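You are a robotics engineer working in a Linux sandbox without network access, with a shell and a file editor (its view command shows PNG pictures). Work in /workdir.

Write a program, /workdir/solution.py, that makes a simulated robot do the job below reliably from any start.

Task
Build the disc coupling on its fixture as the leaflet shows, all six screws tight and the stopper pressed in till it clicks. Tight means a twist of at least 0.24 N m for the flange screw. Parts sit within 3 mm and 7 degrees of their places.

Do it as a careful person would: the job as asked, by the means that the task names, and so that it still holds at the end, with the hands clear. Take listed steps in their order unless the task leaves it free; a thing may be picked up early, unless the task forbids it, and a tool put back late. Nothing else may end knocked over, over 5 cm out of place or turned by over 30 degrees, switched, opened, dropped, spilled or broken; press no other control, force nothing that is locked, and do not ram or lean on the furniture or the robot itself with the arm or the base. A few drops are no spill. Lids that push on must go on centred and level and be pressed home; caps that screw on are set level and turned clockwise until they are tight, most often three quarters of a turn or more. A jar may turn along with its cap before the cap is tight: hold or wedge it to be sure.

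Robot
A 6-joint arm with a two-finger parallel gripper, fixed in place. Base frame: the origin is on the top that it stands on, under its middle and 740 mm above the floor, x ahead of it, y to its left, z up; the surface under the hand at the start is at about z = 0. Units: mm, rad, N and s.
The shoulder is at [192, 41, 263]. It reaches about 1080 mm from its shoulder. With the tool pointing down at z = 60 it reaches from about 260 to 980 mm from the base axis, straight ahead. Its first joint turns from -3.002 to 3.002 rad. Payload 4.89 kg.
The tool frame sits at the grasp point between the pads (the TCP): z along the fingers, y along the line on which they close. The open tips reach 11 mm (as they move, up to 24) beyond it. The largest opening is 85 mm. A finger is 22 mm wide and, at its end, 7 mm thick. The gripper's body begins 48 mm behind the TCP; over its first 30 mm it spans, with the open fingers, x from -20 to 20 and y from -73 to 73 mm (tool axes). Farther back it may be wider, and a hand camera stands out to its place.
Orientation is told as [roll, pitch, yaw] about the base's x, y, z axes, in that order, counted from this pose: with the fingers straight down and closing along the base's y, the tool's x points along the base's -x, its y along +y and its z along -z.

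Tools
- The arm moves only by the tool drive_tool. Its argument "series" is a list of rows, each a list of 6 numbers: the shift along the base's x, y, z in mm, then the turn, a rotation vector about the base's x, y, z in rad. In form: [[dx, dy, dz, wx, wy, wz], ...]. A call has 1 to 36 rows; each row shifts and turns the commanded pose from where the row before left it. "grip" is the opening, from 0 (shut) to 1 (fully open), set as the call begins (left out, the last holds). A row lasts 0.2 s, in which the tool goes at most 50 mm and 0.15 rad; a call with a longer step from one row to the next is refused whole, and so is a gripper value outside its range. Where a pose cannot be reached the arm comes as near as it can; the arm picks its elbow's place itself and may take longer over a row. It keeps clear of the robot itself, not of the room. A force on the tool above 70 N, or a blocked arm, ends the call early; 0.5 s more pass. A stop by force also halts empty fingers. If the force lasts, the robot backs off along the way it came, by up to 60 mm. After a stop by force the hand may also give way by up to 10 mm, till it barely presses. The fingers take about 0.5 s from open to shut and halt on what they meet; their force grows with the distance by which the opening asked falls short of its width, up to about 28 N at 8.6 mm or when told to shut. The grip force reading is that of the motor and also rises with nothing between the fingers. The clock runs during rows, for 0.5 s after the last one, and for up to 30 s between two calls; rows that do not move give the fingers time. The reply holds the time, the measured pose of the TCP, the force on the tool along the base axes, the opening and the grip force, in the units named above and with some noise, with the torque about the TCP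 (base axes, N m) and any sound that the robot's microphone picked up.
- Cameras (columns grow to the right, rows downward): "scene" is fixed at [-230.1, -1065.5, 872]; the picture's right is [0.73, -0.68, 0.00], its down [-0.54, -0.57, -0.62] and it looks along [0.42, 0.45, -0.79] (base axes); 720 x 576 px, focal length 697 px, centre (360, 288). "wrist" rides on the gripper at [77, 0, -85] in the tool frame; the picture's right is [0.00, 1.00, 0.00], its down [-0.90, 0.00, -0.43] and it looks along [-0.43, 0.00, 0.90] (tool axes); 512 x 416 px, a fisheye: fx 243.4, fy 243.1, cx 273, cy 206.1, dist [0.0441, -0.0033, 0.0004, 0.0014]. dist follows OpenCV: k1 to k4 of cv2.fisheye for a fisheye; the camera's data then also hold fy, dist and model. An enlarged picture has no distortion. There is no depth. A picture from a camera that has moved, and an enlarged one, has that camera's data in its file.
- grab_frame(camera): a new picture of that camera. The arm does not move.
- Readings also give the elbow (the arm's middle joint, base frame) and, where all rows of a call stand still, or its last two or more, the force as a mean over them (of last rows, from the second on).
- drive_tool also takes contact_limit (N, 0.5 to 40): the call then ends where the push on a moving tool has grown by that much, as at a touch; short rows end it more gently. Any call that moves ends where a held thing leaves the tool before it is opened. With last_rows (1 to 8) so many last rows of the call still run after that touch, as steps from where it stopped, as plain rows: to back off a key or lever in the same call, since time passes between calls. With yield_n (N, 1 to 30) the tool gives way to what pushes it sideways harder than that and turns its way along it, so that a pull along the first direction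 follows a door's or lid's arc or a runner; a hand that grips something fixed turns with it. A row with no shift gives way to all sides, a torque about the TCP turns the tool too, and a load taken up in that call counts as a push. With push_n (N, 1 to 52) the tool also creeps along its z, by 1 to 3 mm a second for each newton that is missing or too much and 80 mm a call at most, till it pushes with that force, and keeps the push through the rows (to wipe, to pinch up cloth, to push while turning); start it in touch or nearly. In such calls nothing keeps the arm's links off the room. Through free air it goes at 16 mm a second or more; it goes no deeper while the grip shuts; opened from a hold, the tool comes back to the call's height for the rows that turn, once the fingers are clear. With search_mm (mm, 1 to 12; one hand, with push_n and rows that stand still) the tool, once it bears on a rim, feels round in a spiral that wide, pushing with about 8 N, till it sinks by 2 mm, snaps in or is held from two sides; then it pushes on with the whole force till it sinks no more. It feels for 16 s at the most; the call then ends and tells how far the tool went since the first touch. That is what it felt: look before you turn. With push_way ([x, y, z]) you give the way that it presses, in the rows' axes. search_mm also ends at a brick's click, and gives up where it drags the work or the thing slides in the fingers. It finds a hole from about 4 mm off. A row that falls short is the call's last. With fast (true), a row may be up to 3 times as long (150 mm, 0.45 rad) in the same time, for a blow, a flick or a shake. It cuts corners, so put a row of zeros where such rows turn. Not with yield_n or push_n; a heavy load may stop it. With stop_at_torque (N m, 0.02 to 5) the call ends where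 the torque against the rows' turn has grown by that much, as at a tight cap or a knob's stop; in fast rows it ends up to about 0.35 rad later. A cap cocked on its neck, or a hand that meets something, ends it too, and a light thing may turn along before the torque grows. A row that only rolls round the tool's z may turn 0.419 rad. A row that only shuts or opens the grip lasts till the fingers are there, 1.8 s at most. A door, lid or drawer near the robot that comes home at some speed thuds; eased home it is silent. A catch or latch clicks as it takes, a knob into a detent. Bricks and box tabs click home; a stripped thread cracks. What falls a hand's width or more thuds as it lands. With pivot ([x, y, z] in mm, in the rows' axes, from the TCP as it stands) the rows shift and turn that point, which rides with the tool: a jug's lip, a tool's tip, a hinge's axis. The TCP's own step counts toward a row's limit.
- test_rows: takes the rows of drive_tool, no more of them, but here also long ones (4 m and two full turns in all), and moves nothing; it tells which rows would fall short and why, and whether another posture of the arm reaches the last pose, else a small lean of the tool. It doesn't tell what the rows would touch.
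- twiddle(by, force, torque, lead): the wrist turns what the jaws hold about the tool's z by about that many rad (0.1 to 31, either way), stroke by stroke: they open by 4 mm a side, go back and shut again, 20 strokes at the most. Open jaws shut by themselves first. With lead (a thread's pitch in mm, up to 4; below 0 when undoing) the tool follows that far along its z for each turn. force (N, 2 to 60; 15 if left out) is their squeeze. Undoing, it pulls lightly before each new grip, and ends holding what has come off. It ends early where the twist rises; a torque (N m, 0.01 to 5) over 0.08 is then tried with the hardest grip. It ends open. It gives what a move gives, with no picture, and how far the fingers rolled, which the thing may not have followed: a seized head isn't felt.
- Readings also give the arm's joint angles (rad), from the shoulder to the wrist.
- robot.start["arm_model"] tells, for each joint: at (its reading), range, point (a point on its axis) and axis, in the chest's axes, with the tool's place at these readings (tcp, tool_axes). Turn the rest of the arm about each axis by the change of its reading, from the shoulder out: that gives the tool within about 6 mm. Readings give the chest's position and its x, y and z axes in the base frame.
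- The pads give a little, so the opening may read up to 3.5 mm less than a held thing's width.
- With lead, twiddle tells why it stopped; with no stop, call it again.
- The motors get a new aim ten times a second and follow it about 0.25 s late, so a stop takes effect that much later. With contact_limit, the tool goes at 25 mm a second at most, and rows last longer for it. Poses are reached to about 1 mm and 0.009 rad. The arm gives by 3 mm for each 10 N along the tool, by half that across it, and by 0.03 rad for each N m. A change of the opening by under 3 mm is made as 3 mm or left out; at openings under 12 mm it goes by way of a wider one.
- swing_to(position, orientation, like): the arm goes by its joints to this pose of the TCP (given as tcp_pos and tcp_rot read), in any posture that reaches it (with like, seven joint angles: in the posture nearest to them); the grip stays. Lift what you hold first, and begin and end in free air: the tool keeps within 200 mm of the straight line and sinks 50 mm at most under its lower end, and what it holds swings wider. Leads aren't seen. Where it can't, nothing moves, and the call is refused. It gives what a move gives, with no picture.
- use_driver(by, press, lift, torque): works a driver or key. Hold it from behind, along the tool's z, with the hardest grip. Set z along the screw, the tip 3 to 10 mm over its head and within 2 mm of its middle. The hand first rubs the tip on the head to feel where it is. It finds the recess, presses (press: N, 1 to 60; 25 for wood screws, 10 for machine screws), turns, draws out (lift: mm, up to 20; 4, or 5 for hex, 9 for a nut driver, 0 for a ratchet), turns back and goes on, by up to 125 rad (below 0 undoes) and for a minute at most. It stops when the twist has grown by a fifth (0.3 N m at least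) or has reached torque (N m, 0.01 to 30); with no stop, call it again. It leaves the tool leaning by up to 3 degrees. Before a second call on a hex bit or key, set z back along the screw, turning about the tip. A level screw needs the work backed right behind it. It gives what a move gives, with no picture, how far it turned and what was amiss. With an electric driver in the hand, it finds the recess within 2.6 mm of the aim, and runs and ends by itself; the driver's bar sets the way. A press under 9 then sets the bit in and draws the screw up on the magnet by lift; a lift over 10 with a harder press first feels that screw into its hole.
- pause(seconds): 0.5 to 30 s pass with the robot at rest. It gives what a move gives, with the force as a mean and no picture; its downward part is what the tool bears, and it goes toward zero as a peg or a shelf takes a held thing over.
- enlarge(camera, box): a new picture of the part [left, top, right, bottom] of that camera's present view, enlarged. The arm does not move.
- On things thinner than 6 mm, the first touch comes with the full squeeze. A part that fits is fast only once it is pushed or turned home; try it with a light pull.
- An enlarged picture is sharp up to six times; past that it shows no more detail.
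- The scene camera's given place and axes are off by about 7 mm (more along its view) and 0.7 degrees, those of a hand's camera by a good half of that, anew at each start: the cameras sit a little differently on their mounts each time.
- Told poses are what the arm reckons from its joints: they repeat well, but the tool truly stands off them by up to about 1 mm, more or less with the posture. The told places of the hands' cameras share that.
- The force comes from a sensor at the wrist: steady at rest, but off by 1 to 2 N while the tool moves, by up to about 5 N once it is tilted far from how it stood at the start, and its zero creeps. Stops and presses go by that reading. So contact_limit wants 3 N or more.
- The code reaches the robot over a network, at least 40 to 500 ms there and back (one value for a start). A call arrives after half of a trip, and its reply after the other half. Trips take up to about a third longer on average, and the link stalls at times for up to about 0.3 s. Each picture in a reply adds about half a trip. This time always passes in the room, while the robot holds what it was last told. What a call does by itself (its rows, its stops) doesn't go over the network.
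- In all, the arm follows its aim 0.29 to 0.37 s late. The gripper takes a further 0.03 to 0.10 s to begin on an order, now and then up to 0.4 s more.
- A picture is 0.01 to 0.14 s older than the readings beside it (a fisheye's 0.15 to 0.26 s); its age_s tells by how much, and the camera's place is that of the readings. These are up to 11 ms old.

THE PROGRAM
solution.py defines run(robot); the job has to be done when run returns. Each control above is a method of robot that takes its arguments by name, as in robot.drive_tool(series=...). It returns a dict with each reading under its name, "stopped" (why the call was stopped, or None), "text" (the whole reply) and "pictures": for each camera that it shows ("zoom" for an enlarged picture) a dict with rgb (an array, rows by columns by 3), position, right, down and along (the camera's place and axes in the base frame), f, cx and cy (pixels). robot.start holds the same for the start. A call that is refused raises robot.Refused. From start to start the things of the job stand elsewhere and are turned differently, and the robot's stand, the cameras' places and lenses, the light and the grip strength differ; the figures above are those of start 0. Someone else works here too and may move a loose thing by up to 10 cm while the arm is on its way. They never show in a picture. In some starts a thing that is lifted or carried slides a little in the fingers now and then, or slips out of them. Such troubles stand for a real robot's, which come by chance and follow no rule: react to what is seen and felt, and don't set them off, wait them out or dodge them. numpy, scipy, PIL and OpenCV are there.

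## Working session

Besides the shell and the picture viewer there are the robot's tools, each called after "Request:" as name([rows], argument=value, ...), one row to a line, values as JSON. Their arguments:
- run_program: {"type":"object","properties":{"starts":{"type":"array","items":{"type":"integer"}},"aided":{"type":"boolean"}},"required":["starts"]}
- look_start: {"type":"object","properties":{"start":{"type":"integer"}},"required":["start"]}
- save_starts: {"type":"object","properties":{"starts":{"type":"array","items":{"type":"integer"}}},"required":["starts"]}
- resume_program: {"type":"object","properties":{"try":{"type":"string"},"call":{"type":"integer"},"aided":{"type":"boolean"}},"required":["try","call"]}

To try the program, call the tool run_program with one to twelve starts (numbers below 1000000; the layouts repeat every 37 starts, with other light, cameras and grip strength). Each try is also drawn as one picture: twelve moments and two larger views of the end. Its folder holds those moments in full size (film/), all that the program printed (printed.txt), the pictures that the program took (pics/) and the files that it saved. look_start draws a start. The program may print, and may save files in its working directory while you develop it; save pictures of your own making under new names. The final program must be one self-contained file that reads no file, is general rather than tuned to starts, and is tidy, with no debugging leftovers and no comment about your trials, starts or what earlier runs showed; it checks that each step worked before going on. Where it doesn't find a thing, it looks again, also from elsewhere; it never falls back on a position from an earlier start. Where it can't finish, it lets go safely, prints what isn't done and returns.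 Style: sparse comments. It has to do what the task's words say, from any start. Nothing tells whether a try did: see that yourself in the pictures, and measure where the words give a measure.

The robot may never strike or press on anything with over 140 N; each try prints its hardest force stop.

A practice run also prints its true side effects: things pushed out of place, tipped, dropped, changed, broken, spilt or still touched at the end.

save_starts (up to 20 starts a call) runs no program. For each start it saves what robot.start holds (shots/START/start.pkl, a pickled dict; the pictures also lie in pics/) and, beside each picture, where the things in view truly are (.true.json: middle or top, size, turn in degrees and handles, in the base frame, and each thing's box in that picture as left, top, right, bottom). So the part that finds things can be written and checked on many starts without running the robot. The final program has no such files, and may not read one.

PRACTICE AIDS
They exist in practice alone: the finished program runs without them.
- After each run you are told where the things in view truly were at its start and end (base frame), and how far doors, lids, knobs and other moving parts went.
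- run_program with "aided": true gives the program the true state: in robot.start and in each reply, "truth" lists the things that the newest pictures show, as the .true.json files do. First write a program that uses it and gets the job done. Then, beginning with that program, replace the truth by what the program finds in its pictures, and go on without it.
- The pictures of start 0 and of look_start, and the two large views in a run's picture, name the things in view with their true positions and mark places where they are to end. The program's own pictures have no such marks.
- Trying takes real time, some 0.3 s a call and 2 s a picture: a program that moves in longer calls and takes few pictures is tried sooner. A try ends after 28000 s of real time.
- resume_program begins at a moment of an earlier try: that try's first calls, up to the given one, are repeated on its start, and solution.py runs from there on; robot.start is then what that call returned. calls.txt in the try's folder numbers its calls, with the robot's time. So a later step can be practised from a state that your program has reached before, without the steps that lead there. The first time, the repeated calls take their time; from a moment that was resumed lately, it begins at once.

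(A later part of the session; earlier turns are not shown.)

```bash
cd /workdir; cat src/h_job.py
```

```text
# ---------------------------------------------------------------- the job

LEAD = 1.25 / TAU
LOOSE_SCREW = 4.2
TWIST = 0.30
FIRST_ROLL = -2.75
# How far above its place a part may stop and yet be in.
SLACK = {'thick hub': 12.5, 'stopper': 6.5, 'screw': 2.5}
TAPS = [(1.5, 0), (-1.5, 0), (0, 1.4), (0, -1.4), (2.8, 0), (-2.8, 0)]


def three_ways(z, yaw=0.0):
    return [flat(0, 0, z, yaw + k * TAU / 3) for k in range(3)]


def any_way(point, lifts=(0.0,)):
    return [flat(*(point + UP * lift), a) for lift in lifts for a in TURNS]


def is_straight(hold, tilt=0.12):
    """True for a key that sits deep between the pads, near the hand's axis and with its tip in sight."""
    handle = carry(hold, UP * KEY_GRIP)
    return angle(hold[:3, 2], -UP) < tilt and abs(hold[0, 0]) > 0.9 and abs(handle[0]) < 8 and handle[2] < 8 and \
        tip_shows(hold)


class Job(Bench):
    def __init__(self, robot):
        super().__init__(robot)
        self.key_yaw, self.tight = None, []

    # Parts

    def clear_the_fixture(self):
        """Moves parts away that the growing coupling would cover or hem in."""
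        fixture = self.things[0]
        stack = [Thing('thick hub', fixture.T @ flat(0, 0, z, z)) for z in (20, 39, 57.5)]
        for thing in beside(fixture.middle, self.loose('screw', 'bush', 'stopper', 'disc', 'thin hub'), 130):
            rest = self.loose('key', *ENTRY)
            self.things += stack
            free = self.room.can_grip(thing, rest)
            del self.things[-len(stack):]
            if not free or stack[0].distance(carry(thing.T, thing.shape.edges[:, :3])).min() < 3:
                if self.set_aside(thing) or self.drag(thing):
                    return False
        return True

    def fetch(self, kind, targets):
        """Takes up a part so that it can go to one of the targets, or else makes way for that."""
        self.one(kind)
        parts = self.loose(kind)
        plan = self.room.plan(parts, targets, self.arm.roll)
        if plan.thing:
            self.take(plan.thing, plan.grip)
            return True
        around = [t for part in parts for t in beside(part.middle, self.loose(*ENTRY), 90) if t.kind != kind]
        if not any(map(self.room.can_grip, parts)):
            around = [key for key in self.loose('key') if any(self.room.can_grip(t, [key]) for t in parts)] + around
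        for thing in sorted(parts + around, key=self.moved.count):
            self.moved.append(thing)
            if thing.kind == 'key':
                self.stow_key('rack' if self.key_is_in('holder') else 'holder')
                return False
            if self.set_aside(thing, targets if thing.kind == kind else ()) or self.drag(thing):
                return False
        self.room.daring = min(self.room.daring + 0.8, 2.4)
        raise Mishap('the hand cannot get at the %s' % kind, parts[0].middle)

    def insert(self, base, target, entry, slack):
        """Lowers the held thing into its place on the base; True once it is in."""
        arm, thing = self.arm, self.held
        local, tool = inv(base.T) @ target, target @ inv(self.hold)
        wide = thing.kind in WIDE
        for attempt in range(4):
            aside = -unit(tool[:3, 0] * [1, 1, 0]) * 70 * wide
            if thing.kind == 'key':
                aside = -8 * unit(tool[:3, 0] * [1, 1, 0]) if tip_shows(self.hold) else 45 * tool[:3, 1]
            stance = shifted(tool, aside + UP * (entry + (22 if wide else 10)))
            self.go(stance if reachable(stance) else shifted(stance, -aside))
            if not self.check_hold():
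                return False
            if base in self.built:
                T, score = self.refit(base, [0.7, 0.7, 0.4, 1e-3, 1e-3, 0.02])
            else:
                self.look(base)
                T, score = base.T, 1.0
            target = (T if score > 0.3 else base.T) @ local
            if norm(gap(tool, target @ inv(self.hold))[3:]) > 0.12:
                return False
            tool = target @ inv(self.hold)
            arm.follow([shifted(tool, UP * (stance[2, 3] - tool[2, 3]))], rest=1, free=True)
            left = self.lower(target, entry)
            if thing.kind in ('key', 'screw'):
                left = self.feel_in(target, left, slack)
            elif left > slack and attempt:
                arm.run([arm.aim] * 2, push_n=8, search_mm=3, push_way=[0, 0, -1])
                self.mind_load()
                left = arm.T[2, 3] - tool[2, 3] - 0.8
            if left <= slack and (thing.kind != 'screw' or self.stands_upright()):
                return True
            self.rise(entry + 10 - left, step=5)
        self.room.banned.append(tool)
        return False

    def feel_in(self, target, left, slack):
        """Taps round the hole until the tip drops in; gives how far above its place the held thing stopped."""
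        across = unit(self.arm.aim[:3, 1] * [1, 1, 0])
        for a, b in TAPS:
            if left > slack:
                self.rise(3, step=3)
                left = self.lower(shifted(target, a * np.cross(across, UP) + b * across), left - 1)
        return left

    def stands_upright(self):
        T, score = self.refit(self.held, [1, 1, 1, 0.1, 0.1, 1e-3], self.arm.T @ self.hold)
        return score > 0.3 and tilt_of(T) < 0.15

    def confirm(self, thing, base, target):
        """True if the part is seen in its place; else it counts as loose again."""
        wide = thing.kind in WIDE
        least = 0.6 if wide else 0.3 if thing.kind == 'screw' else 0.45
        for a in (None, 0.0, 2.0, -2.0):
            if a is not None:
                yaw = azimuth(target[:3, 3] - FIRST_AXIS) + a
                self.go(upright_tool(target[:3, 3] + heading(yaw) * 30 + UP * 90, yaw), 60)
            T, score = self.refit(base, [1, 1, 0.1, 1e-3, 1e-3, 0.03]) if base is not self.things[0] else (base.T, 1.0)
            if score > 0.45:
                target, base.T = T @ inv(base.T) @ target, T
            thing.T = target
            T, score = self.refit(thing, [1.5, 1.5, 1.5, 0.04, 0.04, 0.05])
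            off = gap(target, T)
            if score > least and norm(off[:2]) < 2.2 and abs(off[2]) < 2.2 - 0.5 * wide and tilt_of(T) < 0.1 - 0.06 * wide:
                thing.T = self.refit(thing, [1, 1, 0.05, 1e-4, 1e-4, 0.05])[0] if wide else target
                self.built.append(thing)
                return True
            if score > least + 0.15 and a is not None:
                thing.T = T
                raise Mishap('the %s does not sit in its place' % thing.kind)
        self.things.remove(thing)
        raise Mishap('the %s is not seen in its place' % thing.kind, target[:3, 3])

    def fit(self, kind, base, slots, rest=0.0):
        """Brings a part of this kind to one of the slots on the base; it is let go there and sinks by rest."""
        def step():
            targets = [base.T @ slot for slot in slots]
            if self.held is None and not self.fetch(kind, targets):
                return None
            thing = self.held
            for _ in range(2 * (thing.kind == kind)):
                target = self.choose_place(targets) if self.check_hold() else None
                if target is not None and self.insert(base, target, ENTRY[kind], SLACK.get(kind, 1.6)):
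                    self.let_go()
                    height = base.T[2, 3] + rest if rest else (thing.T if kind == 'stopper' else target)[2, 3]
                    return self.confirm(thing, base, shifted(target, UP * (height - target[2, 3]))) and thing
            return self.set_down(targets if thing.kind == kind else ())
        self.room.daring, self.moved = 0.0, []
        if kind in WIDE:
            with suppress(Trouble):
                self.persist(self.clear_the_fixture, 'clearing the fixture', 6)
        return self.persist(step, 'fitting a ' + kind, 14)

    def fit_bushes(self, base, holes, z):
        for k in holes:
            self.fit('bush', base, any_way(bolt(k) + UP * z))

    def fit_screws(self, base, z):
        seats = [bolt(k) + UP * z for k in (1, 3, 5)]
        screws = [self.fit('screw', base, any_way(seat, (12, 14.5, 17)), z + LOOSE_SCREW)
                  for seat in seats]
        for screw, seat in zip(screws, seats):
            self.persist(lambda: self.stroke(screw, base, seat), 'tightening a screw', 24)
            self.tight.append(screw)

    # The key

    def straight_grip(self, key):
        """The best grip from straight behind, or None."""
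        rated = [(self.room.grip_cost(key, grip), grip) for grip in grips(key)
                 if is_straight(inv(grip.tool) @ key.T, 0.05)]
        rated = [(cost + 0.25 * abs(roll - self.arm.roll), grip) for (cost, roll), grip in rated if cost < BLOCKED]
        return min(rated, key=lambda r: r[0])[1] if rated else None

    def rack_stands(self, key):
        """Poses in the rack's empty holes from which the key can be taken from straight behind."""
        holes = [p for p in carry(self.one('rack').T, RACK_HOLES)
                 if all(t.kind in ('rack', 'key') for t in beside(p + UP * 12, self.things, 22))]
        poses = [flat(p[0], p[1], KEY_REST, a) for p in sorted(holes, key=lambda p: norm(p - FIRST_AXIS))[:4]
                 for a in TURNS[::2]]
        was, stands = key.T, []
        for key.T in poses:
            stands += [key.T] * (self.straight_grip(key) is not None)
        key.T = was
        return stands

    def holder_stands(self):
        x, y, _ = self.one('holder').middle
        return [flat(x, y, KEY_REST, self.key_yaw + a) for a in (0, 0.12, -0.12, 0.24, -0.24)]

    def move_key(self, home):
        """Stands the key in the holder if that is asked for and can be reached, else in the rack."""
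        key, rack = self.one('key'), self.one('rack')
        spare = self.rack_stands(key)
        stands = [(self.one('holder'), self.holder_stands()),
                  (rack, self.room.handy(key, spare, self.holder_stands(), 12))] if home else []
        stands.append((rack, spare))
        if self.held is None:
            plans = (self.room.plan([key], targets, self.arm.roll, makeshift=True) for _, targets in stands if targets)
            plan = next((plan for plan in plans if plan.thing), None)
            if plan:
                self.take(key, plan.grip)
            elif not self.set_aside(key, spare):
                self.room.daring = min(self.room.daring + 0.8, 2.4)
                raise Mishap('the hand cannot get at the key', key.middle)
        if self.held:
            self.check_hold()
            for base, targets in (stand for stand in stands for _ in range(2)):
                target = self.choose_place(targets)
                if target is not None and self.insert(base, target, base.shape.hi[2] - KEY_REST, 4.0):
                    self.let_go(55)
                    return self.look(key)
            self.set_down(spare)

    def key_is_in(self, *kinds):
        return self.key_stand(self.one('key'))[0] in self.loose(*kinds)

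    def stow_key(self, *kinds):
        self.persist(lambda: self.key_is_in(*kinds) or self.move_key('holder' in kinds), 'putting the key away')

    def fetch_key(self):
        """One step towards holding the key along the hand's axis; True once it is."""
        key = self.one('key')
        grip = None if self.held else self.straight_grip(key)
        if grip:
            self.take(key, grip)
        elif not (self.held and is_straight(self.hold)):
            self.move_key(False)
        return self.held is key

    # Screws

    def key_pose(self, tip, roll):
        """The tool's pose that stands the key upright with its tip at a point and the last joint at roll."""
        R = upright_tool(tip, 0.0)[:3, :3]
        for _ in range(2):
            R = swing(R @ self.hold[:3, 2], UP) @ R
            T = frame(tip - R @ self.hold[:3, 3], R)
            R = turn(-UP * (roll - solve_arm(T)[0][5])) @ R
        return frame(tip - R @ self.hold[:3, 3], R)

    def key_turned(self, by):
        return self.arm.aim @ rolled(self.hold, -by) @ inv(self.hold)

    @property
    def tip(self):
        return carry(self.arm.T, self.hold[:3, 3])

    def sight_screw(self, screw, base, seat):
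        """Holds the key over the screw and finds both from there; False if the key has slid too far."""
        pose = self.key_pose(carry(base.T, seat + UP * (HEAD_TOP + 18)), FIRST_ROLL)
        self.go(shifted(pose, -8 * pose[:3, 0]))
        if not self.check_hold() or not is_straight(self.hold):
            return False
        T, score = self.refit(base, [0.7, 0.7, 0.1, 1e-3, 1e-3, 0.02])
        hole = carry(T if score > 0.3 else base.T, seat)
        screw.T = frame([hole[0], hole[1], screw.T[2, 3]])
        T, score = self.refit(screw, [0.6, 0.6, 0.1, 1e-4, 1e-4, 1e-4])
        if score > 0.35 and norm((T - screw.T)[:2, 3]) < 1.6:
            screw.T[:2, 3] = T[:2, 3]
        return True

    def stroke(self, screw, base, seat):
        """Turns the screw as far as the wrist goes; True once it is tight."""
        if not (self.fetch_key() and self.sight_screw(screw, base, seat)):
            return False
        arm, top = self.arm, carry(base.T, seat)[2] + HEAD_TOP
        axis, zero = screw.T[:3, 3] * [1, 1, 0], np.r_[arm.force, arm.torque]
        arm.follow([self.key_pose(axis + UP * (top + LOOSE_SCREW + 4), FIRST_ROLL)], step=8, rest=2, free=True)
        arm.follow([self.key_pose(axis + UP * (top - 8), FIRST_ROLL)], step=1.5, contact_limit=4)
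        self.mind_load()
        head = np.clip(self.tip[2], screw.T[2, 3] + HEAD_TOP, top + LOOSE_SCREW + 1)
        twist = self.wrench(zero[5]) if self.run_down(axis, head, top, zero[5]) else None
        screw.T[2, 3] = (max(head - (arm.roll - FIRST_ROLL) * LEAD, top) if twist is None else top) - HEAD_TOP
        slack = self.draw_key(top + 18, zero)
        arm.run([rolled(arm.aim, a) for a in np.linspace(0, FIRST_ROLL - arm.roll, 15)[1:]], free=True)
        return twist is not None and twist - max(slack, zero[5]) > TWIST - 0.025

    def run_down(self, axis, head, top, zero):
        """Turns with a light press, feeling round for the recess; True when the twist rises with the key in it."""
        arm = self.arm
        for wobble in (0.0, 1.0, 1.8):
            if self.tip[2] < top - 8.5:
                return False
            tip, roll = carry(arm.aim, self.hold[:3, 3]), solve_arm(arm.aim)[0][5]
            sunk = self.tip[2] < head - 3.5
            tip[:2] = tip[:2] if sunk else axis[:2]
            poses = [self.key_pose(tip + (not sunk) * wobble * np.sin(np.pi * k / 18) * heading(k * TAU / 6),
                                   roll + 0.098 * k) for k in range(1, 19)]
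            if not arm.run(poses, push_n=8, stop_at_torque=0.1) or arm.torque[2] - zero > 0.08:
                for back in (0.0, -0.1):
                    arm.run([self.key_turned(back)] * 5, push_n=8)
                    self.mind_load()
                    if self.tip[2] < top - 2.5:
                        return True
                break
        return False

    def wrench(self, zero):
        """Turns in small steps until two readings in a row show enough twist; gives their mean."""
        arm, twists = self.arm, [zero, self.arm.torque[2]]
        while min(twists[-2:]) < zero + TWIST and len(twists) < 20 and arm.roll < 2.95:
            by = np.clip((zero + TWIST + 0.02 - twists[-1]) / 2.0, 0.012, 0.1)
            arm.follow([self.key_turned(by)], twist=0.05, rest=2)
            twists.append(arm.torque[2])
        return np.mean(twists[-2:])

    def draw_key(self, level, zero):
        """Eases the twist and draws the key out without lifting the work; gives the torque's reading at rest."""
        arm = self.arm
        ease = max(arm.torque[2] - zero[5], 0) / 6.5
        for back in (ease + 0.09, 0.05, -0.1, 0.14, -0.09):
            arm.follow([shifted(self.key_turned(-back), UP * 0.35 * (arm.force[2] - zero[2]))], twist=0.05, rest=1)
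            arm.follow([shifted(arm.aim, UP * 7.5)], step=2, rest=3)
            if arm.force[2] - zero[2] > -2.6:
                break
            arm.follow([shifted(arm.aim, UP * -7.5)], step=2, rest=2)
        slack = arm.torque[2]
        self.rise(max(level - self.tip[2], 3), step=8)
        return (slack + arm.torque[2]) / 2

    # The stopper

    def press(self, stopper, home):
        """Presses the stopper in with the shut finger tips."""
        arm = self.arm
        tool = upright_tool(home + UP * (18 + tip_reach(0)), yaw_of(arm.aim @ frame([0, 0, 0], DOWN)))
        self.go(shifted(tool, UP * 16), 0)
        arm.follow([shifted(tool, UP * -3)], step=1.5, contact_limit=4)
        for force in (20, 34, 48):
            if not arm.clicked:
                arm.run([arm.aim] * 12, push_n=force)
        self.rise(55, step=8)
        stopper.T = frame(home)
        T, score = self.refit(stopper, [0.5, 0.5, 2, 0.03, 0.03, 1e-3])
        return arm.clicked or score > 0.5 and abs(T[2, 3] - home[2]) < 0.7

    # The whole

    def build(self):
        self.persist(lambda: self.room or self.survey() or True, 'looking over the table', 2)
        fixture = self.things[0]
        self.key_yaw = self.persist(lambda: [yaw_of(self.one('key').T)], 'finding the key')[0]
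        thick = self.fit('thick hub', fixture, three_ways(20))
        self.fit_bushes(thick, (1, 3, 5), 11)
        disc = self.fit('disc', thick, three_ways(15.5))
        self.fit_screws(disc, 12)
        self.stow_key('holder', 'rack')
        self.fit_bushes(disc, (0, 2, 4), 9)
        thin = self.fit('thin hub', disc, three_ways(22, TAU / 6))
        self.fit_screws(thin, 8)
        self.stow_key('holder')
        self.arm.clicked = False
        stopper = self.fit('stopper', thin, any_way(UP * 24))
        self.persist(lambda: self.press(stopper, carry(thin.T, UP * 24)), 'pressing the stopper in', 3)

    def stand_clear(self):
        """Puts down whatever is still held, and lifts the hand away."""
        with suppress(Trouble, Mishap):
            if self.held and self.held.kind == 'key':
                self.stow_key('holder')
            elif self.held:
                self.set_down()
        if self.held:
            self.arm.follow([shifted(self.arm.aim, UP * -self.arm.T[2, 3])], step=4, contact_limit=5)
            self.let_go()
        self.rise(max(200 - self.arm.T[2, 3], 0))

    def report(self):
        for kind in ENTRY:
            short = KIT[kind] - sum(t.kind == kind for t in self.built)
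            if short:
                print('Not done: %d x %s not fitted' % (short, kind))
        if len(self.tight) < 6:
            print('Not done: %d screws not tight' % (6 - len(self.tight)))


def run(robot):
    job = Job(robot)
    try:
        job.build()
        print('The coupling is built.')
    except (Trouble, robot.Refused) as trouble:
        print('Not done: %s' % trouble)
        job.report()
    job.stand_clear()
```

```bash
cd /workdir; cat src/g_bench.py
```

```text
# ---------------------------------------------------------------- looking, taking and putting

KIT = {'rack': 1, 'key': 1, 'holder': 1, 'thick hub': 1, 'thin hub': 1, 'disc': 1, 'stopper': 1, 'screw': 6, 'bush': 6}
# The search starts where the scene camera's axis is this high over the table.
SCENE_AIM = 115.0
ROUND_THE_FIXTURE = [(150, -130, 0), (170, 170, 0), (0, 300, 0), (-130, 170, 0), (-130, -110, 0), (0, -230, 0)]
# How far above its place each part first meets what it goes on to.
ENTRY = {'thick hub': 27.0, 'bush': 3.0, 'disc': 10.0, 'thin hub': 4.0, 'stopper': 8.0, 'screw': 16.0}


class Trouble(Exception):
    """The job cannot go on."""


class Mishap(Exception):
    """A step has to be tried again, after a new look at the table near this place."""

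    def __init__(self, text, place=None):
        super().__init__(text)
        self.place = place


def viewpoint(point, height=440.0):
    """A pose from which the wrist camera looks down on a place, leaning outwards if it is far."""
    d = (point - FIRST_AXIS) * [1, 1, 0]
    for a in azimuth(d) + np.arange(0, 1.5, 0.04):
        out = heading(a)
        for pull in range(0, 600, 15):
            R = turn(np.cross(out, UP) * np.arctan(pull / height)) @ turn(UP * a) @ DOWN
            eye = FIRST_AXIS * [1, 1, 0] + out * (max(norm(d) - 50, 400) - pull) + UP * height
            T = frame(eye - R @ MOUNT[:3, 3], R)
            found = solve_arm(shifted(T, out * 15))
            if found is not None and found[0][2] > 0.25:
                break
        if reachable(T) and solve_arm(T)[0][0] > -1.82:
            break
    return T


class Bench:
    """The arm, what is known of the table, and the thing in the hand with its pose there (hold)."""

    def __init__(self, robot):
        self.arm = Arm(robot)
        self.things, self.built, self.doubts, self.unsure, self.moved = [], [], [], [], []
        self.room = self.grid = self.odds = self.held = self.hold = self.grip = None

    def loose(self, *kinds):
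        return [t for t in self.things if t.kind in kinds and t not in self.built]

    def one(self, kind):
        if not self.loose(kind):
            raise Mishap('the %s is not in sight' % kind, self.things[0].middle)
        return self.loose(kind)[0]

    def resting(self):
        return [t for t in self.things if t is not self.held]

    def others(self, thing):
        if self.held:
            self.held.T = self.arm.T @ self.hold
        return [t for t in beside(thing.middle, self.things) if t is not thing]

    # Moving

    def go(self, goal, width=None):
        arm = self.arm
        corners = [goal] if self.room is None else \
            self.room.route(arm.aim, goal, max(width or 0, arm.width), self.held, self.hold)
        path = [arm.aim]
        for T in corners:
            if norm(gap(path[-1], T)) > 1e-3:
                path += steps_between(path[-1], T, 45, 0.14) + [T]
        done = arm.run(path[1:] + [goal], free=True, **({} if width is None else {'grip': min(width / 85.1, 1.0)}))
        self.mind_load()
        if not done:
            arm.follow([goal], rest=1, free=True, contact_limit=10)
            self.mind_load()
        if norm(gap(arm.T, goal) * [1, 1, 1, 60, 60, 60]) > 8:
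            if self.room is not None:
                self.room.banned.append(goal)
            raise Mishap('the arm did not get to its place')

    def rise(self, by, **options):
        self.arm.follow([within_reach(shifted(self.arm.aim, UP * by))], rest=1, free=True, **options)
        self.mind_load()

    def mind_load(self):
        if self.held and self.arm.width < max(self.grip.width - 12, 0.45 * self.grip.width):
            thing, self.held = self.held, None
            self.things.remove(thing)
            raise Mishap('the %s slipped from the fingers' % thing.kind, self.arm.T[:3, 3])

    def leave_start(self):
        """Up to where nothing is in the way, after a swing away from the mast if that is near."""
        T, a = self.arm.aim, -1.7 - self.arm.reply['joint angles'][0]
        lift = UP * max(355 - T[2, 3], 0)
        if a > 0.1:
            self.arm.follow([swung(T, s) for s in np.linspace(0, a, 6)[1:]], rest=1)
        self.arm.follow([within_reach(shifted(self.arm.aim, lift))], rest=1, free=True)

    # Looking over the table

    def scan(self, point):
        self.go(viewpoint(point), None if self.held else 85.1)
        return [self.arm.enlarge([u - 78, v - 78, u + 78, v + 78]) for v in (78, 178) for u in (143, 273, 403)]

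    def see_pads(self):
        """Finds the camera's mount from pictures of the finger pads."""
        arm, views = self.arm, []
        for width in (21, 50, 85.1):
            arm.grip(width, 5)
            views.append(arm.zoom(carry(arm.T, pad_shape(arm.width).edges[:, :3]), 12))
            views[-1].hand = None
        arm.mount = mount_from(views)
        return views

    def find_fixture(self, middle):
        grid, views = Grid(frame(middle), 2.5), []
        for point in [middle] + [middle + 190 * heading(a) for a in TURNS[::4]]:
            views += self.scan(point)
            found = find('fixture', views, grid, [], 1, grid.within(middle, 420).astype(np.float32))
            if found and found[0][0] > 0.55:
                return found[0][1], views
        raise Trouble('the fixture was not found')

    def calibrate(self, pads, sights, views):
        self.arm.mount, _ = calibrated(self.arm.mount, pads, sights, FAR)
        for view in views:
            view.C = view.tool @ self.arm.mount

    def survey(self):
        scene = self.arm.robot.start['pictures']['scene']
        eye, along = np.array(scene['position']), np.array(scene['along'])
        middle = (eye - along * (eye[2] - SCENE_AIM) / along[2]) * [1, 1, 0]
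        self.leave_start()
        self.go(viewpoint(middle))
        pads = self.see_pads()
        fixture, views = self.find_fixture(middle)
        for point in carry(fixture.T, ROUND_THE_FIXTURE):
            views += self.scan(point)
        far = best_views(views, fixture.middle, 70, 7)
        self.calibrate(pads, [(fixture, far)], views)
        self.go(upright_tool(fixture.middle + UP * 300, azimuth(fixture.middle - FIRST_AXIS)))
        self.calibrate(pads, [(fixture, far + self.near_views(fixture, 110))], views)
        self.things.append(fixture)
        self.built.append(fixture)
        self.grid, coarse = Grid(fixture.T, 2.5), Grid(fixture.T, 5.0)
        self.room = Room(coarse, heights_seen(views, coarse), self.things)
        away = np.linalg.norm(self.grid.points - fixture.T[:3, 3], axis=2)
        on_mat = self.room.leaflet.distance(self.grid.points) > 5
        self.odds = (np.clip(1.55 - away / 600, 0, 1) * (away < 600) * on_mat).astype(np.float32)
        self.take_stock(views)
        if self.missing():
            self.look_about(fixture.middle, views)
        if not self.missing():
            self.odds[self.room.unknown(self.grid.points.reshape(-1, 3)).reshape(away.shape) < 3] *= 0.6

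    def missing(self):
        counts = {kind: count - sum(t.kind == kind for t in self.things) for kind, count in KIT.items()}
        return {kind: count for kind, count in counts.items() if count > 0}

    def enter(self, score, thing):
        """A part that shows poorly counts only if no better one turns up."""
        if score > 0.68:
            self.things.append(thing)
        elif score > 0.42:
            self.unsure.append((score, thing))
        elif thing:
            self.doubts.append(thing)

    def take_stock(self, views):
        """Checks the loose things that these pictures show, and looks for those that are missing."""
        for thing in self.loose(*KIT):
            chosen = best_views(views, thing.middle, thing.shape.radius, 2)
            if chosen and thing is not self.held and unit(chosen[0].eye - thing.middle)[2] > 0.8:
                if fitted(chosen, thing.kind, [thing.T], 3, self.others(thing), [2, 2, 0.3, 0.01, 0.01, 0.05])[0] < 0.5:
                    self.things.remove(thing)
        for kind, count in self.missing().items():
            odds = self.odds.copy()
            for share, thing in [(0.75, t) for t in self.doubts] + [(0.0, t) for _, t in self.unsure]:
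                odds[self.grid.within(thing.middle, 14)] *= share if thing.kind == kind else 1.0
            for score, thing in find(kind, views, self.grid, self.resting(), count, odds):
                near = self.near_views(thing, 150) if kind in LYING and score < 0.75 else None
                if near:
                    self.enter(*self.fit_part(thing, near))
                else:
                    self.things.append(thing)
        for key in self.loose('key'):
            chosen = best_views(views, key.middle, 60, 3)
            if len(chosen) > 1 and self.key_stand(key)[0]:
                key.T = self.fit_key(key, chosen)[1].T
        self.room.update()

    def look_about(self, place, views=()):
        """Looks near a place, then farther afield and on top of things, until nothing is missing."""
        views, fixture = list(views), self.things[0]
        inward = unit((fixture.middle - place) * [1, 1, 0] + [1, 0, 0])
        round_it = carry(fixture.T, 0.8 * np.array(ROUND_THE_FIXTURE))
        for points in ([place], [place + 130 * inward], round_it[::2], round_it[1::2]):
            for point in points:
                local = np.clip(carry(inv(fixture.T), point), [-150, -300, 0], [300, 360, 0])
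                views += self.scan(carry(fixture.T, local))
            self.take_stock(views)
            if not self.missing():
                break
        bases = [t for t in [fixture] + self.loose('rack', 'holder', *WIDE) if t is not self.held]
        for base in sorted(bases, key=lambda t: norm(t.middle - place)):
            if self.missing().keys() & LYING:
                self.look_on(base)
        for _, thing in sorted(self.unsure, key=lambda fit: -fit[0]):
            if thing.kind in self.missing() and not any(clash(thing, t) for t in self.loose(thing.kind)):
                self.things.append(thing)
        self.unsure = []

    def near_views(self, thing, height):
        """Pictures of a thing from two sides."""
        views, yaw = [], azimuth(thing.middle - FIRST_AXIS)
        over = thing.middle + UP * (height + 90 * bool(self.held))
        for side in (-1, 1):
            for a in yaw + side * np.array([1.4, 0.9, 1.9, 0.4]):
                T = within_reach(upright_tool(over + heading(a) * 30, a))
                if self.room is None or self.room.pose_cost(T, (self.arm.width,), (), 0)[0] < BLOCKED:
                    self.go(T)
                    views.append(self.arm.zoom(thing.corners, 4 + 10 * (thing.kind in LYING)))
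                    break
        return [view for view in views if view]

    def look_on(self, base):
        """Looks for the missing small parts on top of a large thing."""
        views = self.near_views(base, 150)
        for kind in self.missing().keys() & LYING:
            fits = [find_perched(kind, views[k:] + views[:k], base, self.resting()) for k in range(len(views))]
            self.enter(*max(fits + [(0.0, None)], key=lambda fit: fit[0]))

    # Looking closely

    def key_stand(self, key):
        """The rack or holder that the key stands in and its hole there, or two times None."""
        holes = [(base, hole) for base in self.loose('holder', 'rack')
                 for hole in (RACK_HOLES if base.kind == 'rack' else [HOLDER_HOLE])]
        if holes and key is not self.held and tilt_of(key.T) < 0.5 and key.T[2, 3] < 20:
            away = [norm((carry(base.T, hole) - key.middle)[:2]) for base, hole in holes]
            if min(away) < 24:
                return holes[np.argmin(away)]
        return None, None

    def fit_key(self, key, views):
        """A key that stands in a hole may lean about the middle of that hole."""
        base, hole = self.key_stand(key)
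        T, along, spread = key.T, KEY_GRIP, [3, 3, 2, 0.05, 0.05, 0.1]
        if base:
            along, spread = (hole[2] - KEY_REST) / 2, [0.6, 0.6, 0.5, 0.08, 0.08, 0.15]
            R = T[:3, :3] if tilt_of(T) < 0.15 else turn(UP * yaw_of(T))
            T = frame(carry(base.T, hole - UP * along), R) @ frame(-UP * along)
        return key_fit(views, T, along, spread, self.others(key))

    def fit_part(self, thing, views):
        tilt = tilt_of(thing.T)
        plain = thing.corners[:, 2].min() < 6 and min(abs(tilt - a) for a in (0, 1.36, TAU / 4, TAU / 2)) < 0.03
        round_one = thing.kind in LYING and abs(np.cos(tilt)) > 0.8
        turns = [0.0] if round_one else np.arange(-4, 5) * (0.07 if thing.kind in LYING else 0.025)
        poses = [frame(thing.middle) @ flat(0, 0, 0, a) @ frame(-thing.middle) @ thing.T for a in turns]
        loose = [3, 3, 0.2, 1e-3, 1e-3, 0.2] if plain else [3, 3, 1.0, 0.06, 0.06, 0.2]
        others, rivals = self.others(thing), []
        score, fit = fitted(views, thing.kind, poses, 7, others, loose)
        if thing.kind in WIDE and score < 0.75:
            raised = Thing(thing.kind, shifted(thing.T, UP * 5 * plain))
            rivals = [hunted(views, raised, [0, 0, 7, 0.12, 0.12, 0.2], 14, others)]
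        elif thing.kind == 'stopper' or thing.kind in LYING and score < 0.6:
            rivals = [best_rest(views, thing.kind, thing.middle * [1, 1, 0], others)]
            if is_near_big(thing.middle, others):
                rivals.append(hunted(views, thing, [0, 0, 3, 0.2, 0.2, 0.2], 7, others, count=150))
        return max([(score, fit)] + [rival for rival in rivals if rival[0] > score + 0.1], key=lambda fit: fit[0])

    def look(self, thing):
        """Fits a loose thing's pose anew from near by."""
        is_key, score = thing.kind == 'key', 0.0
        if is_key and self.key_stand(thing)[0]:
            self.look(self.key_stand(thing)[0])
        view = self.arm.zoom(thing.corners, 16 if is_key else 7)
        if view:
            score, fit = (self.fit_key if is_key else self.fit_part)(thing, [view])
        if score < (0.58 if thing.kind in ('key', 'stopper', *WIDE) else 0.42):
            self.things.remove(thing)
            self.doubts.append(thing)
            raise Mishap('the %s is not where it was' % thing.kind, thing.middle)
        thing.T = fit.T

    def refit(self, thing, loose, T=None):
        """The pose of a built part as it shows from here, and how well it does."""
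        T = thing.T if T is None else T
        view = self.arm.zoom(Thing(thing.kind, T).corners, 3)
        if view is None:
            return T, 0.0
        return refine([view], model(thing.kind), T, np.array(loose), self.others(thing))

    def check_hold(self):
        """Fits the held thing's pose in the hand anew; it may have slid between the pads."""
        thing = self.held
        view = self.arm.zoom(Thing(thing.kind, self.arm.T @ self.hold).corners, 6)
        if view is None:
            return False
        fit = held_key if thing.kind == 'key' else held_part
        score, T = fit(view, Thing(thing.kind, view.tool @ self.hold), self.others(thing))
        seen = score > (0.55 if thing.kind in WIDE else 0.3)
        if seen:
            self.hold = inv(view.tool) @ T
        return seen

    # Taking and putting

    def take(self, thing, grip):
        arm, hover = self.arm, hover_of(thing.kind)
        self.go(shifted(grip.tool, UP * hover), grip.opening)
        local = inv(thing.T) @ grip.tool
        self.look(thing)
        planned = thing.T @ local
        grip = min((g for g in grips(thing, True) if g.opening == grip.opening),
                   key=lambda g: norm(gap(g.tool, planned) * [1, 1, 1, 200, 200, 200]), default=grip)
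        if self.room.grip_cost(thing, grip, give=1.0)[0] >= BLOCKED:
            raise Mishap('there is no room for the fingers at the %s' % thing.kind)
        top = max(thing.corners[:, 2].max() - (grip.tool[2, 3] - tip_reach(grip.opening)), 0)
        up = thing.T[:3, 2] if thing.kind == 'disc' else UP
        arm.follow([shifted(grip.tool, up * min(top + 5, hover))], rest=2, free=True)
        arm.follow([grip.tool], step=5, rest=1, contact_limit=5)
        if arm.T[2, 3] - grip.tool[2, 3] > 2.0:
            self.room.banned.append(planned)
            self.rise(hover)
            raise Mishap('the fingers met something at the %s' % thing.kind, thing.middle)
        arm.grip(0)
        if abs(arm.width + 0.6 - grip.width) > 2.6:
            self.room.banned.append(planned)
            arm.grip(grip.opening)
            self.rise(hover)
            self.things.remove(thing)
            raise Mishap('the fingers missed the %s' % thing.kind, thing.middle)
        self.held, self.grip, self.hold = thing, grip, inv(arm.T) @ thing.T
        self.hold[1, 3] = (inv(grip.tool) @ thing.T)[1, 3]
        self.rise(hover + 8, step=15)

    def lower(self, target, entry, limit=6):
        """Brings the held thing down on to its place; gives how far above that it stopped."""
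        arm, tool = self.arm, target @ inv(self.hold)
        arm.follow([shifted(tool, UP * (entry + 4))], step=20, rest=2, free=True)
        arm.follow([shifted(tool, UP * -1.5 * (self.held.kind != 'screw'))], step=2, rest=1, contact_limit=limit)
        self.mind_load()
        return arm.T[2, 3] - tool[2, 3]

    def let_go(self, rise=42):
        thing, self.held = self.held, None
        thing.T = self.arm.T @ self.hold
        self.arm.grip(release_width(self.grip.width))
        if thing.kind == 'key' and self.grip.width < 10:
            # Out from under the handle.
            self.arm.follow([self.arm.aim @ frame(UP * -30)], step=10, rest=1, free=True)
        self.rise(rise, step=15)

    def choose_place(self, targets):
        return self.room.placing(self.held, self.hold, self.grip.width, targets, self.arm.roll, {}, give=1.0)[1]

    def resting_places(self, thing, onward):
        """Lists of poses on the open table, first those from which the thing can go on to an onward target."""
        spots, kind = self.room.free_spots(thing, 3), thing.kind
        up = [flat(p[0], p[1], 0, a) for p in spots for a in TURNS[::2]]
        down = [lying(kind, T[:3, 3], yaw_of(T)) for T in up if kind in LYING]
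        if kind == 'key':
            down = [T @ frame(UP * z, turn([0, tilt, 0]) @ turn(UP * (roll + a))) @ frame(-thing.shape.middle)
                    for z, tilt, roll in ((6.5, 1.52, TAU / 4), (21.5, 1.24, 0)) for a in (0, TAU / 2) for T in up[:24]]
            yield self.room.handy(thing, down[:24] + down[48:72], onward, 12) if onward else []
            yield [shifted(T, UP * lift) for lift in (0, 6) for T in down]
        elif kind == 'screw':
            rests = [(None, 0.5), (None, 2.5), (1.6, 3.0), (1.85, 3.5)]
            for poses in (self.room.handy(thing, down, onward, 12) if onward else [], down):
                yield [lying(kind, carry(T, UP * LYING[kind][1]), azimuth(T[:3, 2]), *rest) for rest in rests for T in poses]
        else:
            yield [shifted(T, UP * lift) for lift in (0, 1.5, 3) for T in up]
            for poses in (self.room.handy(thing, down, onward, 12) if onward else [], down):
                yield [shifted(T, UP * lift) for lift in (0.5, 2.5) for T in poses]

    def set_down(self, onward=(), places=None):
        """Puts the held thing down on the open table."""
        thing = self.held
        for targets in [places] if places else self.resting_places(thing, onward):
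            target = self.choose_place(targets)
            if target is not None:
                self.go(shifted(target @ inv(self.hold), UP * 38))
                self.lower(target, 6, 4)
                self.let_go()
                if tilt_of(target) < 0.5:
                    thing.T = shifted(target, -UP * target[2, 3])
                elif thing.kind in LYING:
                    thing.T = lying(thing.kind, carry(target, UP * LYING[thing.kind][1]), azimuth(target[:3, 2]))
                return
        self.set_down() if places else self.shed()

    def shed(self):
        """Stands the held thing on an open place, whichever way it hangs, and lets it settle."""
        thing, spots = self.held, self.room.free_spots(self.held, 1)
        if not spots:
            raise Trouble('there is no place to put the %s down' % thing.kind)
        tool = upright_tool(spots[0], azimuth(spots[0] - FIRST_AXIS))
        tool = shifted(tool, (spots[0] - carry(tool @ self.hold, thing.shape.middle)) * [1, 1, 0])
        low = min(Thing(thing.kind, tool @ self.hold).corners[:, 2].min(), -tip_reach(0))
        self.go(shifted(tool, UP * (38 - low)))
        self.arm.follow([shifted(tool, UP * (tip_reach(0) + 1))], step=3, contact_limit=4)
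        self.let_go(70)
        self.things.remove(thing)
        raise Mishap('the %s had to be put down' % thing.kind, spots[0])

    def set_aside(self, thing, onward=()):
        """Moves a loose part to the open table, if the hand can get at it."""
        if self.room.can_grip(thing):
            for targets in self.resting_places(thing, onward):
                plan = self.room.plan([thing], targets, self.arm.roll, makeshift=True) if targets else Plan()
                if plan.thing:
                    self.take(thing, plan.grip)
                    self.set_down(places=targets)
                    return True
        return False

    def drag(self, thing):
        """Draws a part that the fingers cannot get round towards open space, under their shut tips."""
        movable = self.loose('key', *ENTRY) * (self.moved.count(thing) < 2)
        found = None if thing.kind not in LYING or self.room.can_grip(thing, movable) else self.room.dragging(thing)
        if found:
            arm, (tool, way) = self.arm, found
            self.go(shifted(tool, UP * 36), 0)
            arm.follow([shifted(tool, UP * 5)], step=15, rest=2, free=True)
            if not arm.follow([shifted(tool, UP * -4)], step=1, rest=1, contact_limit=3):
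                arm.follow([shifted(arm.aim, UP * -0.8), shifted(arm.aim, way - UP * 0.8)], step=2, rest=1)
            self.rise(4, step=1)
            self.rise(36)
            self.things.remove(thing)
            self.look_about(thing.middle)
        return found is not None

    def persist(self, step, what, tries=9):
        """Repeats a step until it gives a result, looking over the table after each mishap."""
        place = None
        for _ in range(tries):
            try:
                if place is not None:
                    self.look_about(place)
                place, result = None, step()
                if result:
                    return result
            except Mishap as mishap:
                print('%s: %s' % (what, mishap))
                place = mishap.place
        raise Trouble('%s failed' % what)
```

```bash
cd /workdir; ls -la runs/029_start170; tail -20 runs/029_start170/printed.txt; tail -15 runs/029_start170/calls.txt; tail -30 runs/029_start170/log.txt | cut -c1-220; cat dev/stress.py; cat dev/tap.py
```

```text
total 2372
drwxr-xr-x   4 agent agent    4096 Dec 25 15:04 .
drwxr-xr-x 119 agent agent    4096 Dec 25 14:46 ..
-rw-r--r--   1 agent agent    5713 Jan  1  1970 calls.txt
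drwxr-xr-x   2 agent agent    4096 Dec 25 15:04 film
-rw-r--r--   1 agent agent 1484582 Jan  1  1970 film.png
-rw-r--r--   1 agent agent   68796 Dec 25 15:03 log.txt
drwxr-xr-x   2 agent agent   12288 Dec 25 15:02 pics
-rw-r--r--   1 agent agent     240 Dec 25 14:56 printed.txt
-rw-r--r--   1 agent agent  696357 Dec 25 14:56 rec.pkl
-rw-r--r--   1 agent agent  127707 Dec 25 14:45 solution.py
fitting a bush: the bush is not where it was
drop bush [-35.  -0.  81.]
fitting a bush: the bush slipped from the fingers
fitting a bush: the bush had to be put down
drop bush [77. 53. 81.]
fitting a bush: the bush slipped from the fingers
264 430.3 s enlarge
265 430.7 s enlarge
266 431.1 s enlarge
267 440.7 s drive_tool
268 441.0 s enlarge
269 446.4 s drive_tool
270 446.6 s enlarge
271 479.2 s drive_tool
272 479.5 s enlarge
273 485.0 s drive_tool
274 485.3 s enlarge
275 513.2 s drive_tool
276 513.5 s enlarge
277 518.9 s drive_tool
278 519.2 s enlarge
    refine(hunted) bush score 0.67 moved [-0.29 -0.62  2.73] [-0.084, 0.002, -0.001] err[ 37.1  56.6 -23.4] tilt0
    refine(hunted) bush score 0.67 moved [-0.41  0.4   2.35] [-0.039, -0.06, 0.01] err[ 37.2  56.6 -23.5] tilt0
    refine(hunted) bush score 0.00 moved [ 0.35 -0.3  -3.22] [0.027, -0.179, 0.006] err[ 37.4  56.  -28.8] tilt0
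    refine(hunted) bush score 0.73 moved [-0.69  0.5   0.84] [0.082, 0.037, -0.005] err[ 37.1  55.6 -24.2] tilt0
    refine(hunted) bush score 0.68 moved [-1.32 -1.23 -0.93] [-0.034, 0.083, 0.007] err[ 37.8  56.1 -26. ] tilt0
    refine(hunted) bush score 0.46 moved [ 1.16  1.3  -0.36] [-0.095, -0.07, -0.153] err[ 98.5  46.4 -38.1] tilt0
    refine(hunted) bush score 0.62 moved [-1.18  1.39 -0.84] [-0.004, 0.012, 0.055] err[ 96.1  46.4 -38.2] tilt0
    refine(hunted) bush score 0.40 moved [ 1.15  1.69 -0.26] [0.008, -0.034, -0.175] err[ 98.7  47.1 -36.6] tilt0
    refine(hunted) bush score 0.41 moved [ 0.01  0.8  -1.7 ] [-0.095, -0.04, -0.062] err[ 98.5  45.9 -40.7] tilt0
    refine(hunted) bush score 0.49 moved [ 0.18  0.74 -0.11] [0.136, 0.045, -0.028] err[ 97.6  46.  -36. ] tilt0
    refine(hunted) bush score 0.48 moved [-0.22  0.23 -6.72] [-0.012, 0.227, -0.054] err[120.2  74.1 -44.6] tilt0
    refine(hunted) bush score 0.50 moved [-0.15  0.32 -6.01] [0.001, 0.251, -0.037] err[120.2  74.  -44.8] tilt0
    refine(hunted) bush score 0.40 moved [ 0.9  -0.68 -3.46] [0.005, 0.036, 0.003] err[123.1  70.3 -42.4] tilt0
    refine(hunted) bush score 0.39 moved [ 0.59 -0.8  -4.84] [0.011, 0.079, 0.003] err[122.8  70.2 -41.6] tilt0
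    refine(hunted) bush score 0.39 moved [ 0.15  0.81 -6.63] [-0.019, 0.207, -0.018] err[120.7  77.3 -43.7] tilt0
    refine(hunted) bush score 0.52 moved [-1.13  0.02 -0.57] [0.021, 0.085, 0.094] err[ 33.7  55.9 -37.5] tilt0
    refine(hunted) bush score 0.43 moved [-1.15  1.16 -0.14] [-0.021, 0.051, -0.014] err[ 33.7  56.  -37.5] tilt0
    refine(hunted) bush score 0.55 moved [-1.07  1.21 -0.37] [0.028, 0.065, 0.096] err[ 33.7  58.3 -37.5] tilt0
    refine(hunted) bush score 0.46 moved [-1.8   1.36 -3.17] [0.021, -0.134, 0.014] err[ 32.5  56.3 -38.8] tilt0
    refine(hunted) bush score 0.52 moved [-1.15  0.1  -0.76] [0.01, 0.049, 0.051] err[ 33.7  56.  -37.6] tilt0
    refine(hunted) bush score 0.39 moved [0.75 1.3  3.92] [0.03, 0.012, 0.07] err[ 11.4  47.4 -17.1] tilt0
    refine(hunted) bush score 0.34 moved [-0.3  -0.44 -2.52] [0.062, 0.025, 0.168] err[ 12.5  46.  -17.4] tilt0
    refine(hunted) bush score 0.36 moved [0.19 0.22 3.33] [0.026, 0.01, 0.071] err[ 11.8  46.3 -16.7] tilt0
    refine(hunted) bush score 0.38 moved [0.67 1.47 4.02] [0.052, 0.075, 0.119] err[ 11.3  47.6 -17.2] tilt0
    refine(hunted) bush score 0.36 moved [0.89 1.18 3.74] [0.021, 0.092, 0.052] err[ 11.4  47.3 -17.3] tilt0
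    refine(hunted) bush score 0.35 moved [ 0.27 -0.07 -3.64] [-0.002, 0.009, -0.103] err[106.3  74.  -28.3] tilt0
    refine(hunted) bush score 0.29 moved [ 1.16 -0.21 -5.33] [0.001, 0.012, -0.03] err[106.2  73.9 -26.2] tilt0
    refine(hunted) bush score 0.27 moved [-0.21 -0.55 -1.49] [0.002, 0.037, 0.113] err[104.5  77.5 -10.4] tilt0
    refine(hunted) bush score 0.40 moved [-0.58 -1.45 -5.12] [0.015, 0.009, -0.138] err[104.6  73.6 -36.3] tilt0
    refine(hunted) bush score 0.26 moved [ 0.64  1.23 -0.84] [-0.001, 0.038, 0.027] err[106.3  75.3 -16.6] tilt0


# ================================================================ practice: drops on purpose, no tightening
import random
RNG = random.Random(); PLAN = [None]; DROPS = {}
_take = Bench.take
def take(self, thing, grip):
    n = DROPS.get(thing.kind, 0)
    most = {'screw': 4, 'bush': 4, 'key': 2, 'stopper': 2}.get(thing.kind, 1)
    odds = {'screw': 0.4, 'bush': 0.45, 'key': 0.6, 'stopper': 0.9}.get(thing.kind, 0.7)
    PLAN[0] = 'go' if n < most and RNG.random() < odds else None
    return _take(self, thing, grip)
Bench.take = take
_Jtake = Job.take
def jtake(self, thing, grip):
    L('  > take %s %s' % (describe(thing), describe(grip)))
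    try: take(self, thing, grip)
    except Mishap as e:
        L('  < take !! %s' % e); raise
    L('  < take None hold ' + pp(self.hold))
Job.take = jtake
_arm_run = Arm.run
def arm_run(self, poses, free=False, **o):
    j = JOB[0]
    if j.held is not None and PLAN[0] and sys._getframe(1).f_code.co_name == 'go':
        PLAN[0] = None; DROPS[j.held.kind] = DROPS.get(j.held.kind, 0) + 1
        d = np.cumsum([norm(gap(a, b)[:3]) + 30 * norm(gap(a, b)[3:]) for a, b in zip([self.aim] + poses, poses)])
        k = int(np.searchsorted(d, RNG.uniform(0, d[-1] * 1.05))) + 1
        _arm_run(self, poses[:k], free, **o)
        local = carry(inv(j.things[0].T), (self.T @ j.hold)[:3, 3])
        L('  DROP %s at %s local %s' % (j.held.kind, pp(self.T @ j.hold), local.round(0)))
        print('drop', j.held.kind, local.round(0))
        self.grip(min(self.width + 14, 85.1), 4); self.grip(0, 4)
        return False
    return _arm_run(self, poses, free, **o)
Arm.run = arm_run
def stroke(self, screw, base, seat):
    return bool(self.fetch_key() and self.sight_screw(screw, base, seat))
Job.stroke = stroke
_fit = Job.fit
def fit(self, kind, base, slots, rest=0.0):
    try: return _fit(self, kind, base, slots, rest)
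    except Trouble as e:
        print('GAVE UP', kind, e); L('GAVE UP', kind, e)
        if kind != 'screw': raise
        KIT[kind] -= 1
        for t in self.loose(kind)[max(KIT[kind] - sum(t.kind == kind for t in self.built), 0):]: self.things.remove(t)
        return Thing(kind, base.T @ slots[0])
Job.fit = fit
_persist = Job.persist
Job.persist = lambda self, step, what, tries=9: _persist(self, step, what, min(tries, 9))


# ================================================================ development logging
import pickle, time, sys, traceback
np.set_printoptions(precision=2, suppress=True, linewidth=200)
LOGF = open('log.txt', 'w'); REC = []; JOB = []; TAP = []
def L(*a): print(*a, file=LOGF, flush=True)
def pp(T): return '%s y%.1f z%s' % (np.round(T[:3, 3], 1), np.degrees(yaw_of(T)), np.round(T[:3, 2], 3).tolist())
def who(skip=2):
    f, names = sys._getframe(skip), []
    while f is not None and f.f_code.co_name != 'build':
        n = f.f_code.co_name
        if n not in ('run', 'follow', 'persist', 'step', '<lambda>', '<listcomp>', 'wrapped', 'zoom', 'enlarge', 'call'): names.append(n)
        f = f.f_back
    return '>'.join(names[:4][::-1])
class Tap:
    def __init__(s, robot): s.r = robot; s.start = robot.start; s.Refused = robot.Refused; s.n = 0; s.truth = None; s.t = 0; s.cpu = time.process_time(); s.t0 = time.time()
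    def __getattr__(s, name):
        def call(**k):
            cpu = time.process_time() - s.cpu; t = time.time(); s.n += 1
            try: r = getattr(s.r, name)(**k)
            except s.Refused as e:
                L('#%d REFUSED' % s.n, who(), name, k, e); s.n -= 1; raise
            s.cpu = time.process_time(); s.t = r.get('time', s.t)
            if r.get('truth') and r.get('pictures'): s.truth = r['truth']
            opts = ' '.join('%s=%s' % (a, len(v) if a == 'series' else '%.2f' % v if isinstance(v, float) else v) for a, v in k.items())
            if 'tcp_pos' in r:
                extra = [l for l in r['text'].split('\n') if not l.startswith(('time', 'tcp_', 'contact_force', 'torque', 'width', 'gripper_f', 'joint', 'elbow', 'chest', 'mean force'))]
                L('#%d t%.0f %s [%s] %s j6 %.2f F%s T%s w%.1f g%.0f cpu%.1f dt%.1f %s' % (s.n, s.t, who(), opts, r['tcp_pos'], r['joint angles'][-1], r.get('mean force', r['contact_force']), r['torque'], r['width'], r['gripper_force'], cpu, time.time() - t, ' | '.join(extra)))
                REC.append(dict(what='move', n=s.n, args=k, reply={a: v for a, v in r.items() if a not in ('pictures', 'text', 'truth')}))
            else:
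                L('#%d %s pic cpu%.1f' % (s.n, who(), cpu))
                REC.append(dict(what='pic', n=s.n, who=who(), width=JOB[0].arm.width if JOB else 85.1, mount=JOB[0].arm.mount if JOB else None, truth=r.get('truth')))
            return r
        return call
TRUE_NAMES = {'thick hub': 'thick lobed hub', 'thin hub': 'thin lobed hub', 'disc': 'flex disc', 'bush': 'spacer bush', 'screw': 'flange screw', 'stopper': 'bore stopper'}
def versus(thing):
    c = [t for t in TAP[0].truth or [] if t['name'] == TRUE_NAMES.get(thing.kind)]
    if not c: return ''
    t = min(c, key=lambda t: norm(thing.middle - t['centre']))
    return 'err%s tilt%s' % (np.round(thing.middle - t['centre'], 1), t['tilt'])
def kept(things): return [(t.kind, t.T.copy()) for t in things if t.kind in SHAPES]
def state():
    j = JOB[0]
    return dict(things=kept(j.things), built=[j.things.index(t) for t in j.built if t in j.things], mount=j.arm.mount, held=j.things.index(j.held) if j.held in j.things else None,
                hold=j.hold, grip=j.grip and tuple(j.grip), aim=j.arm.aim, key_yaw=j.key_yaw, n=TAP[0].n)
def dump(): pickle.dump(REC, open('rec.pkl', 'wb'))
_refine, _fitted, _heights = refine, fitted, heights_seen
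def refine(views, shapes, T, loose, blockers=(), *a, **k):
    r = _refine(views, shapes, T, loose, blockers, *a, **k); name = sys._getframe(1).f_code.co_name
    if name == 'held_part': name = 'check_hold'
    if name not in ('fitted', 'key_fit'):
        L('    refine(%s) %s score %.2f moved %s %s %s' % (name, shapes[0].kind, r[1], np.round(gap(T, r[0])[:3], 2), np.round(gap(T, r[0])[3:], 3).tolist(), versus(Thing(shapes[0].kind, r[0]))))
        REC.append(dict(what='fit', who=name, n=TAP[0].n, kind=shapes[0].kind, T0=T, T=r[0], score=r[1], others=kept(blockers), loose=loose))
    return r
def fitted(views, kind, poses, reach, others, loose, *a, **k):
    r = _fitted(views, kind, poses, reach, others, loose, *a, **k); name = sys._getframe(1).f_code.co_name
    if name in ('fit_part', 'take_stock') or TAP[0].n and name not in ('best_rest', 'find'):
        T = poses[len(poses) // 2]
        L('    fitted(%s) %s score %.2f moved %s %s %s' % (name, kind, r[0], np.round(gap(T, r[1].T)[:3], 2), np.round(gap(T, r[1].T)[3:], 3).tolist(), versus(r[1])))
        REC.append(dict(what='fit', who=name, n=TAP[0].n, kind=kind, T0=T, T=r[1].T, score=r[0], others=kept(others), loose=loose))
    return r
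_key_fit = key_fit
def key_fit(views, T, along, spread, others, *a):
    r = _key_fit(views, T, along, spread, others, *a); name = sys._getframe(1).f_code.co_name
    if name == 'held_key': name = 'check_hold'
    if name in ('fit_key', 'check_hold'):
        if name == 'fit_key': L('    key_fit %.2f %s' % (r[0], pp(r[1].T)))
        else: L('    key_fit %.2f' % r[0])
        REC.append(dict(what='fit', who=name, n=TAP[0].n, kind='key', T0=T, T=r[1].T, score=r[0], others=kept(others), loose=spread))
    return r
_find = find
def find(kind, *a, **k):
    r = _find(kind, *a, **k)
    for score, t in r: L('    found %s %.2f %s %s' % (kind, score, pp(t.T), versus(t)))
    return r
def heights_seen(*a):
    H = _heights(*a); REC.append(dict(what='heights', H=H.astype(np.int16))); return H
def describe(v):
    if isinstance(v, Thing): return '<%s %s>' % (v.kind, pp(v.T))
    if isinstance(v, Grip): return '<grip lean%.0f w%.0f/%.0f c%.0f>' % (np.degrees(lean_of(v.tool)), v.width, v.opening, v.cost)
    if isinstance(v, np.ndarray): return pp(v) if v.shape == (4, 4) else str(v)
    if isinstance(v, (list, tuple)): return '[%d]' % len(v)
    return '%.2f' % v if isinstance(v, float) else '' if callable(v) else str(v)
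def trace(name):
    f = getattr(Job, name)
    def wrapped(self, *a, **k):
        L('  > %s %s' % (name, ' '.join(describe(v) for v in a)))
        if name in ('persist', 'fetch', 'stroke', 'set_aside', 'look_about', 'move_key'): REC.append(dict(state(), what='state', who=name)); dump()
        try: r = f(self, *a, **k)
        except (Mishap, Trouble) as e:
            L('  < %s !! %s' % (name, e)); raise
        L('  < %s %s%s' % (name, describe(r), ' hold ' + pp(self.hold) if name in ('take', 'check_hold') else ''))
        return r
    setattr(Job, name, wrapped)
for _n in ('persist fetch take insert lower confirm set_down set_aside look_about check_hold stroke run_down wrench draw_key press move_key stow_key stands_upright drag').split():
    if hasattr(Job, _n): trace(_n)
_init = Job.__init__
def _job_init(self, robot): _init(self, robot); JOB.append(self)
Job.__init__ = _job_init
_run = run
def run(robot):
    TAP.append(Tap(robot))
    try: _run(TAP[0])
    except Exception: L(traceback.format_exc()); print(traceback.format_exc()[-700:])
    finally:
        if JOB: REC.append(dict(state(), what='state', who='end'))
        dump(); print('calls %d, robot %.0f s, real %.0f s' % (TAP[0].n, TAP[0].t, time.time() - TAP[0].t0))
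```

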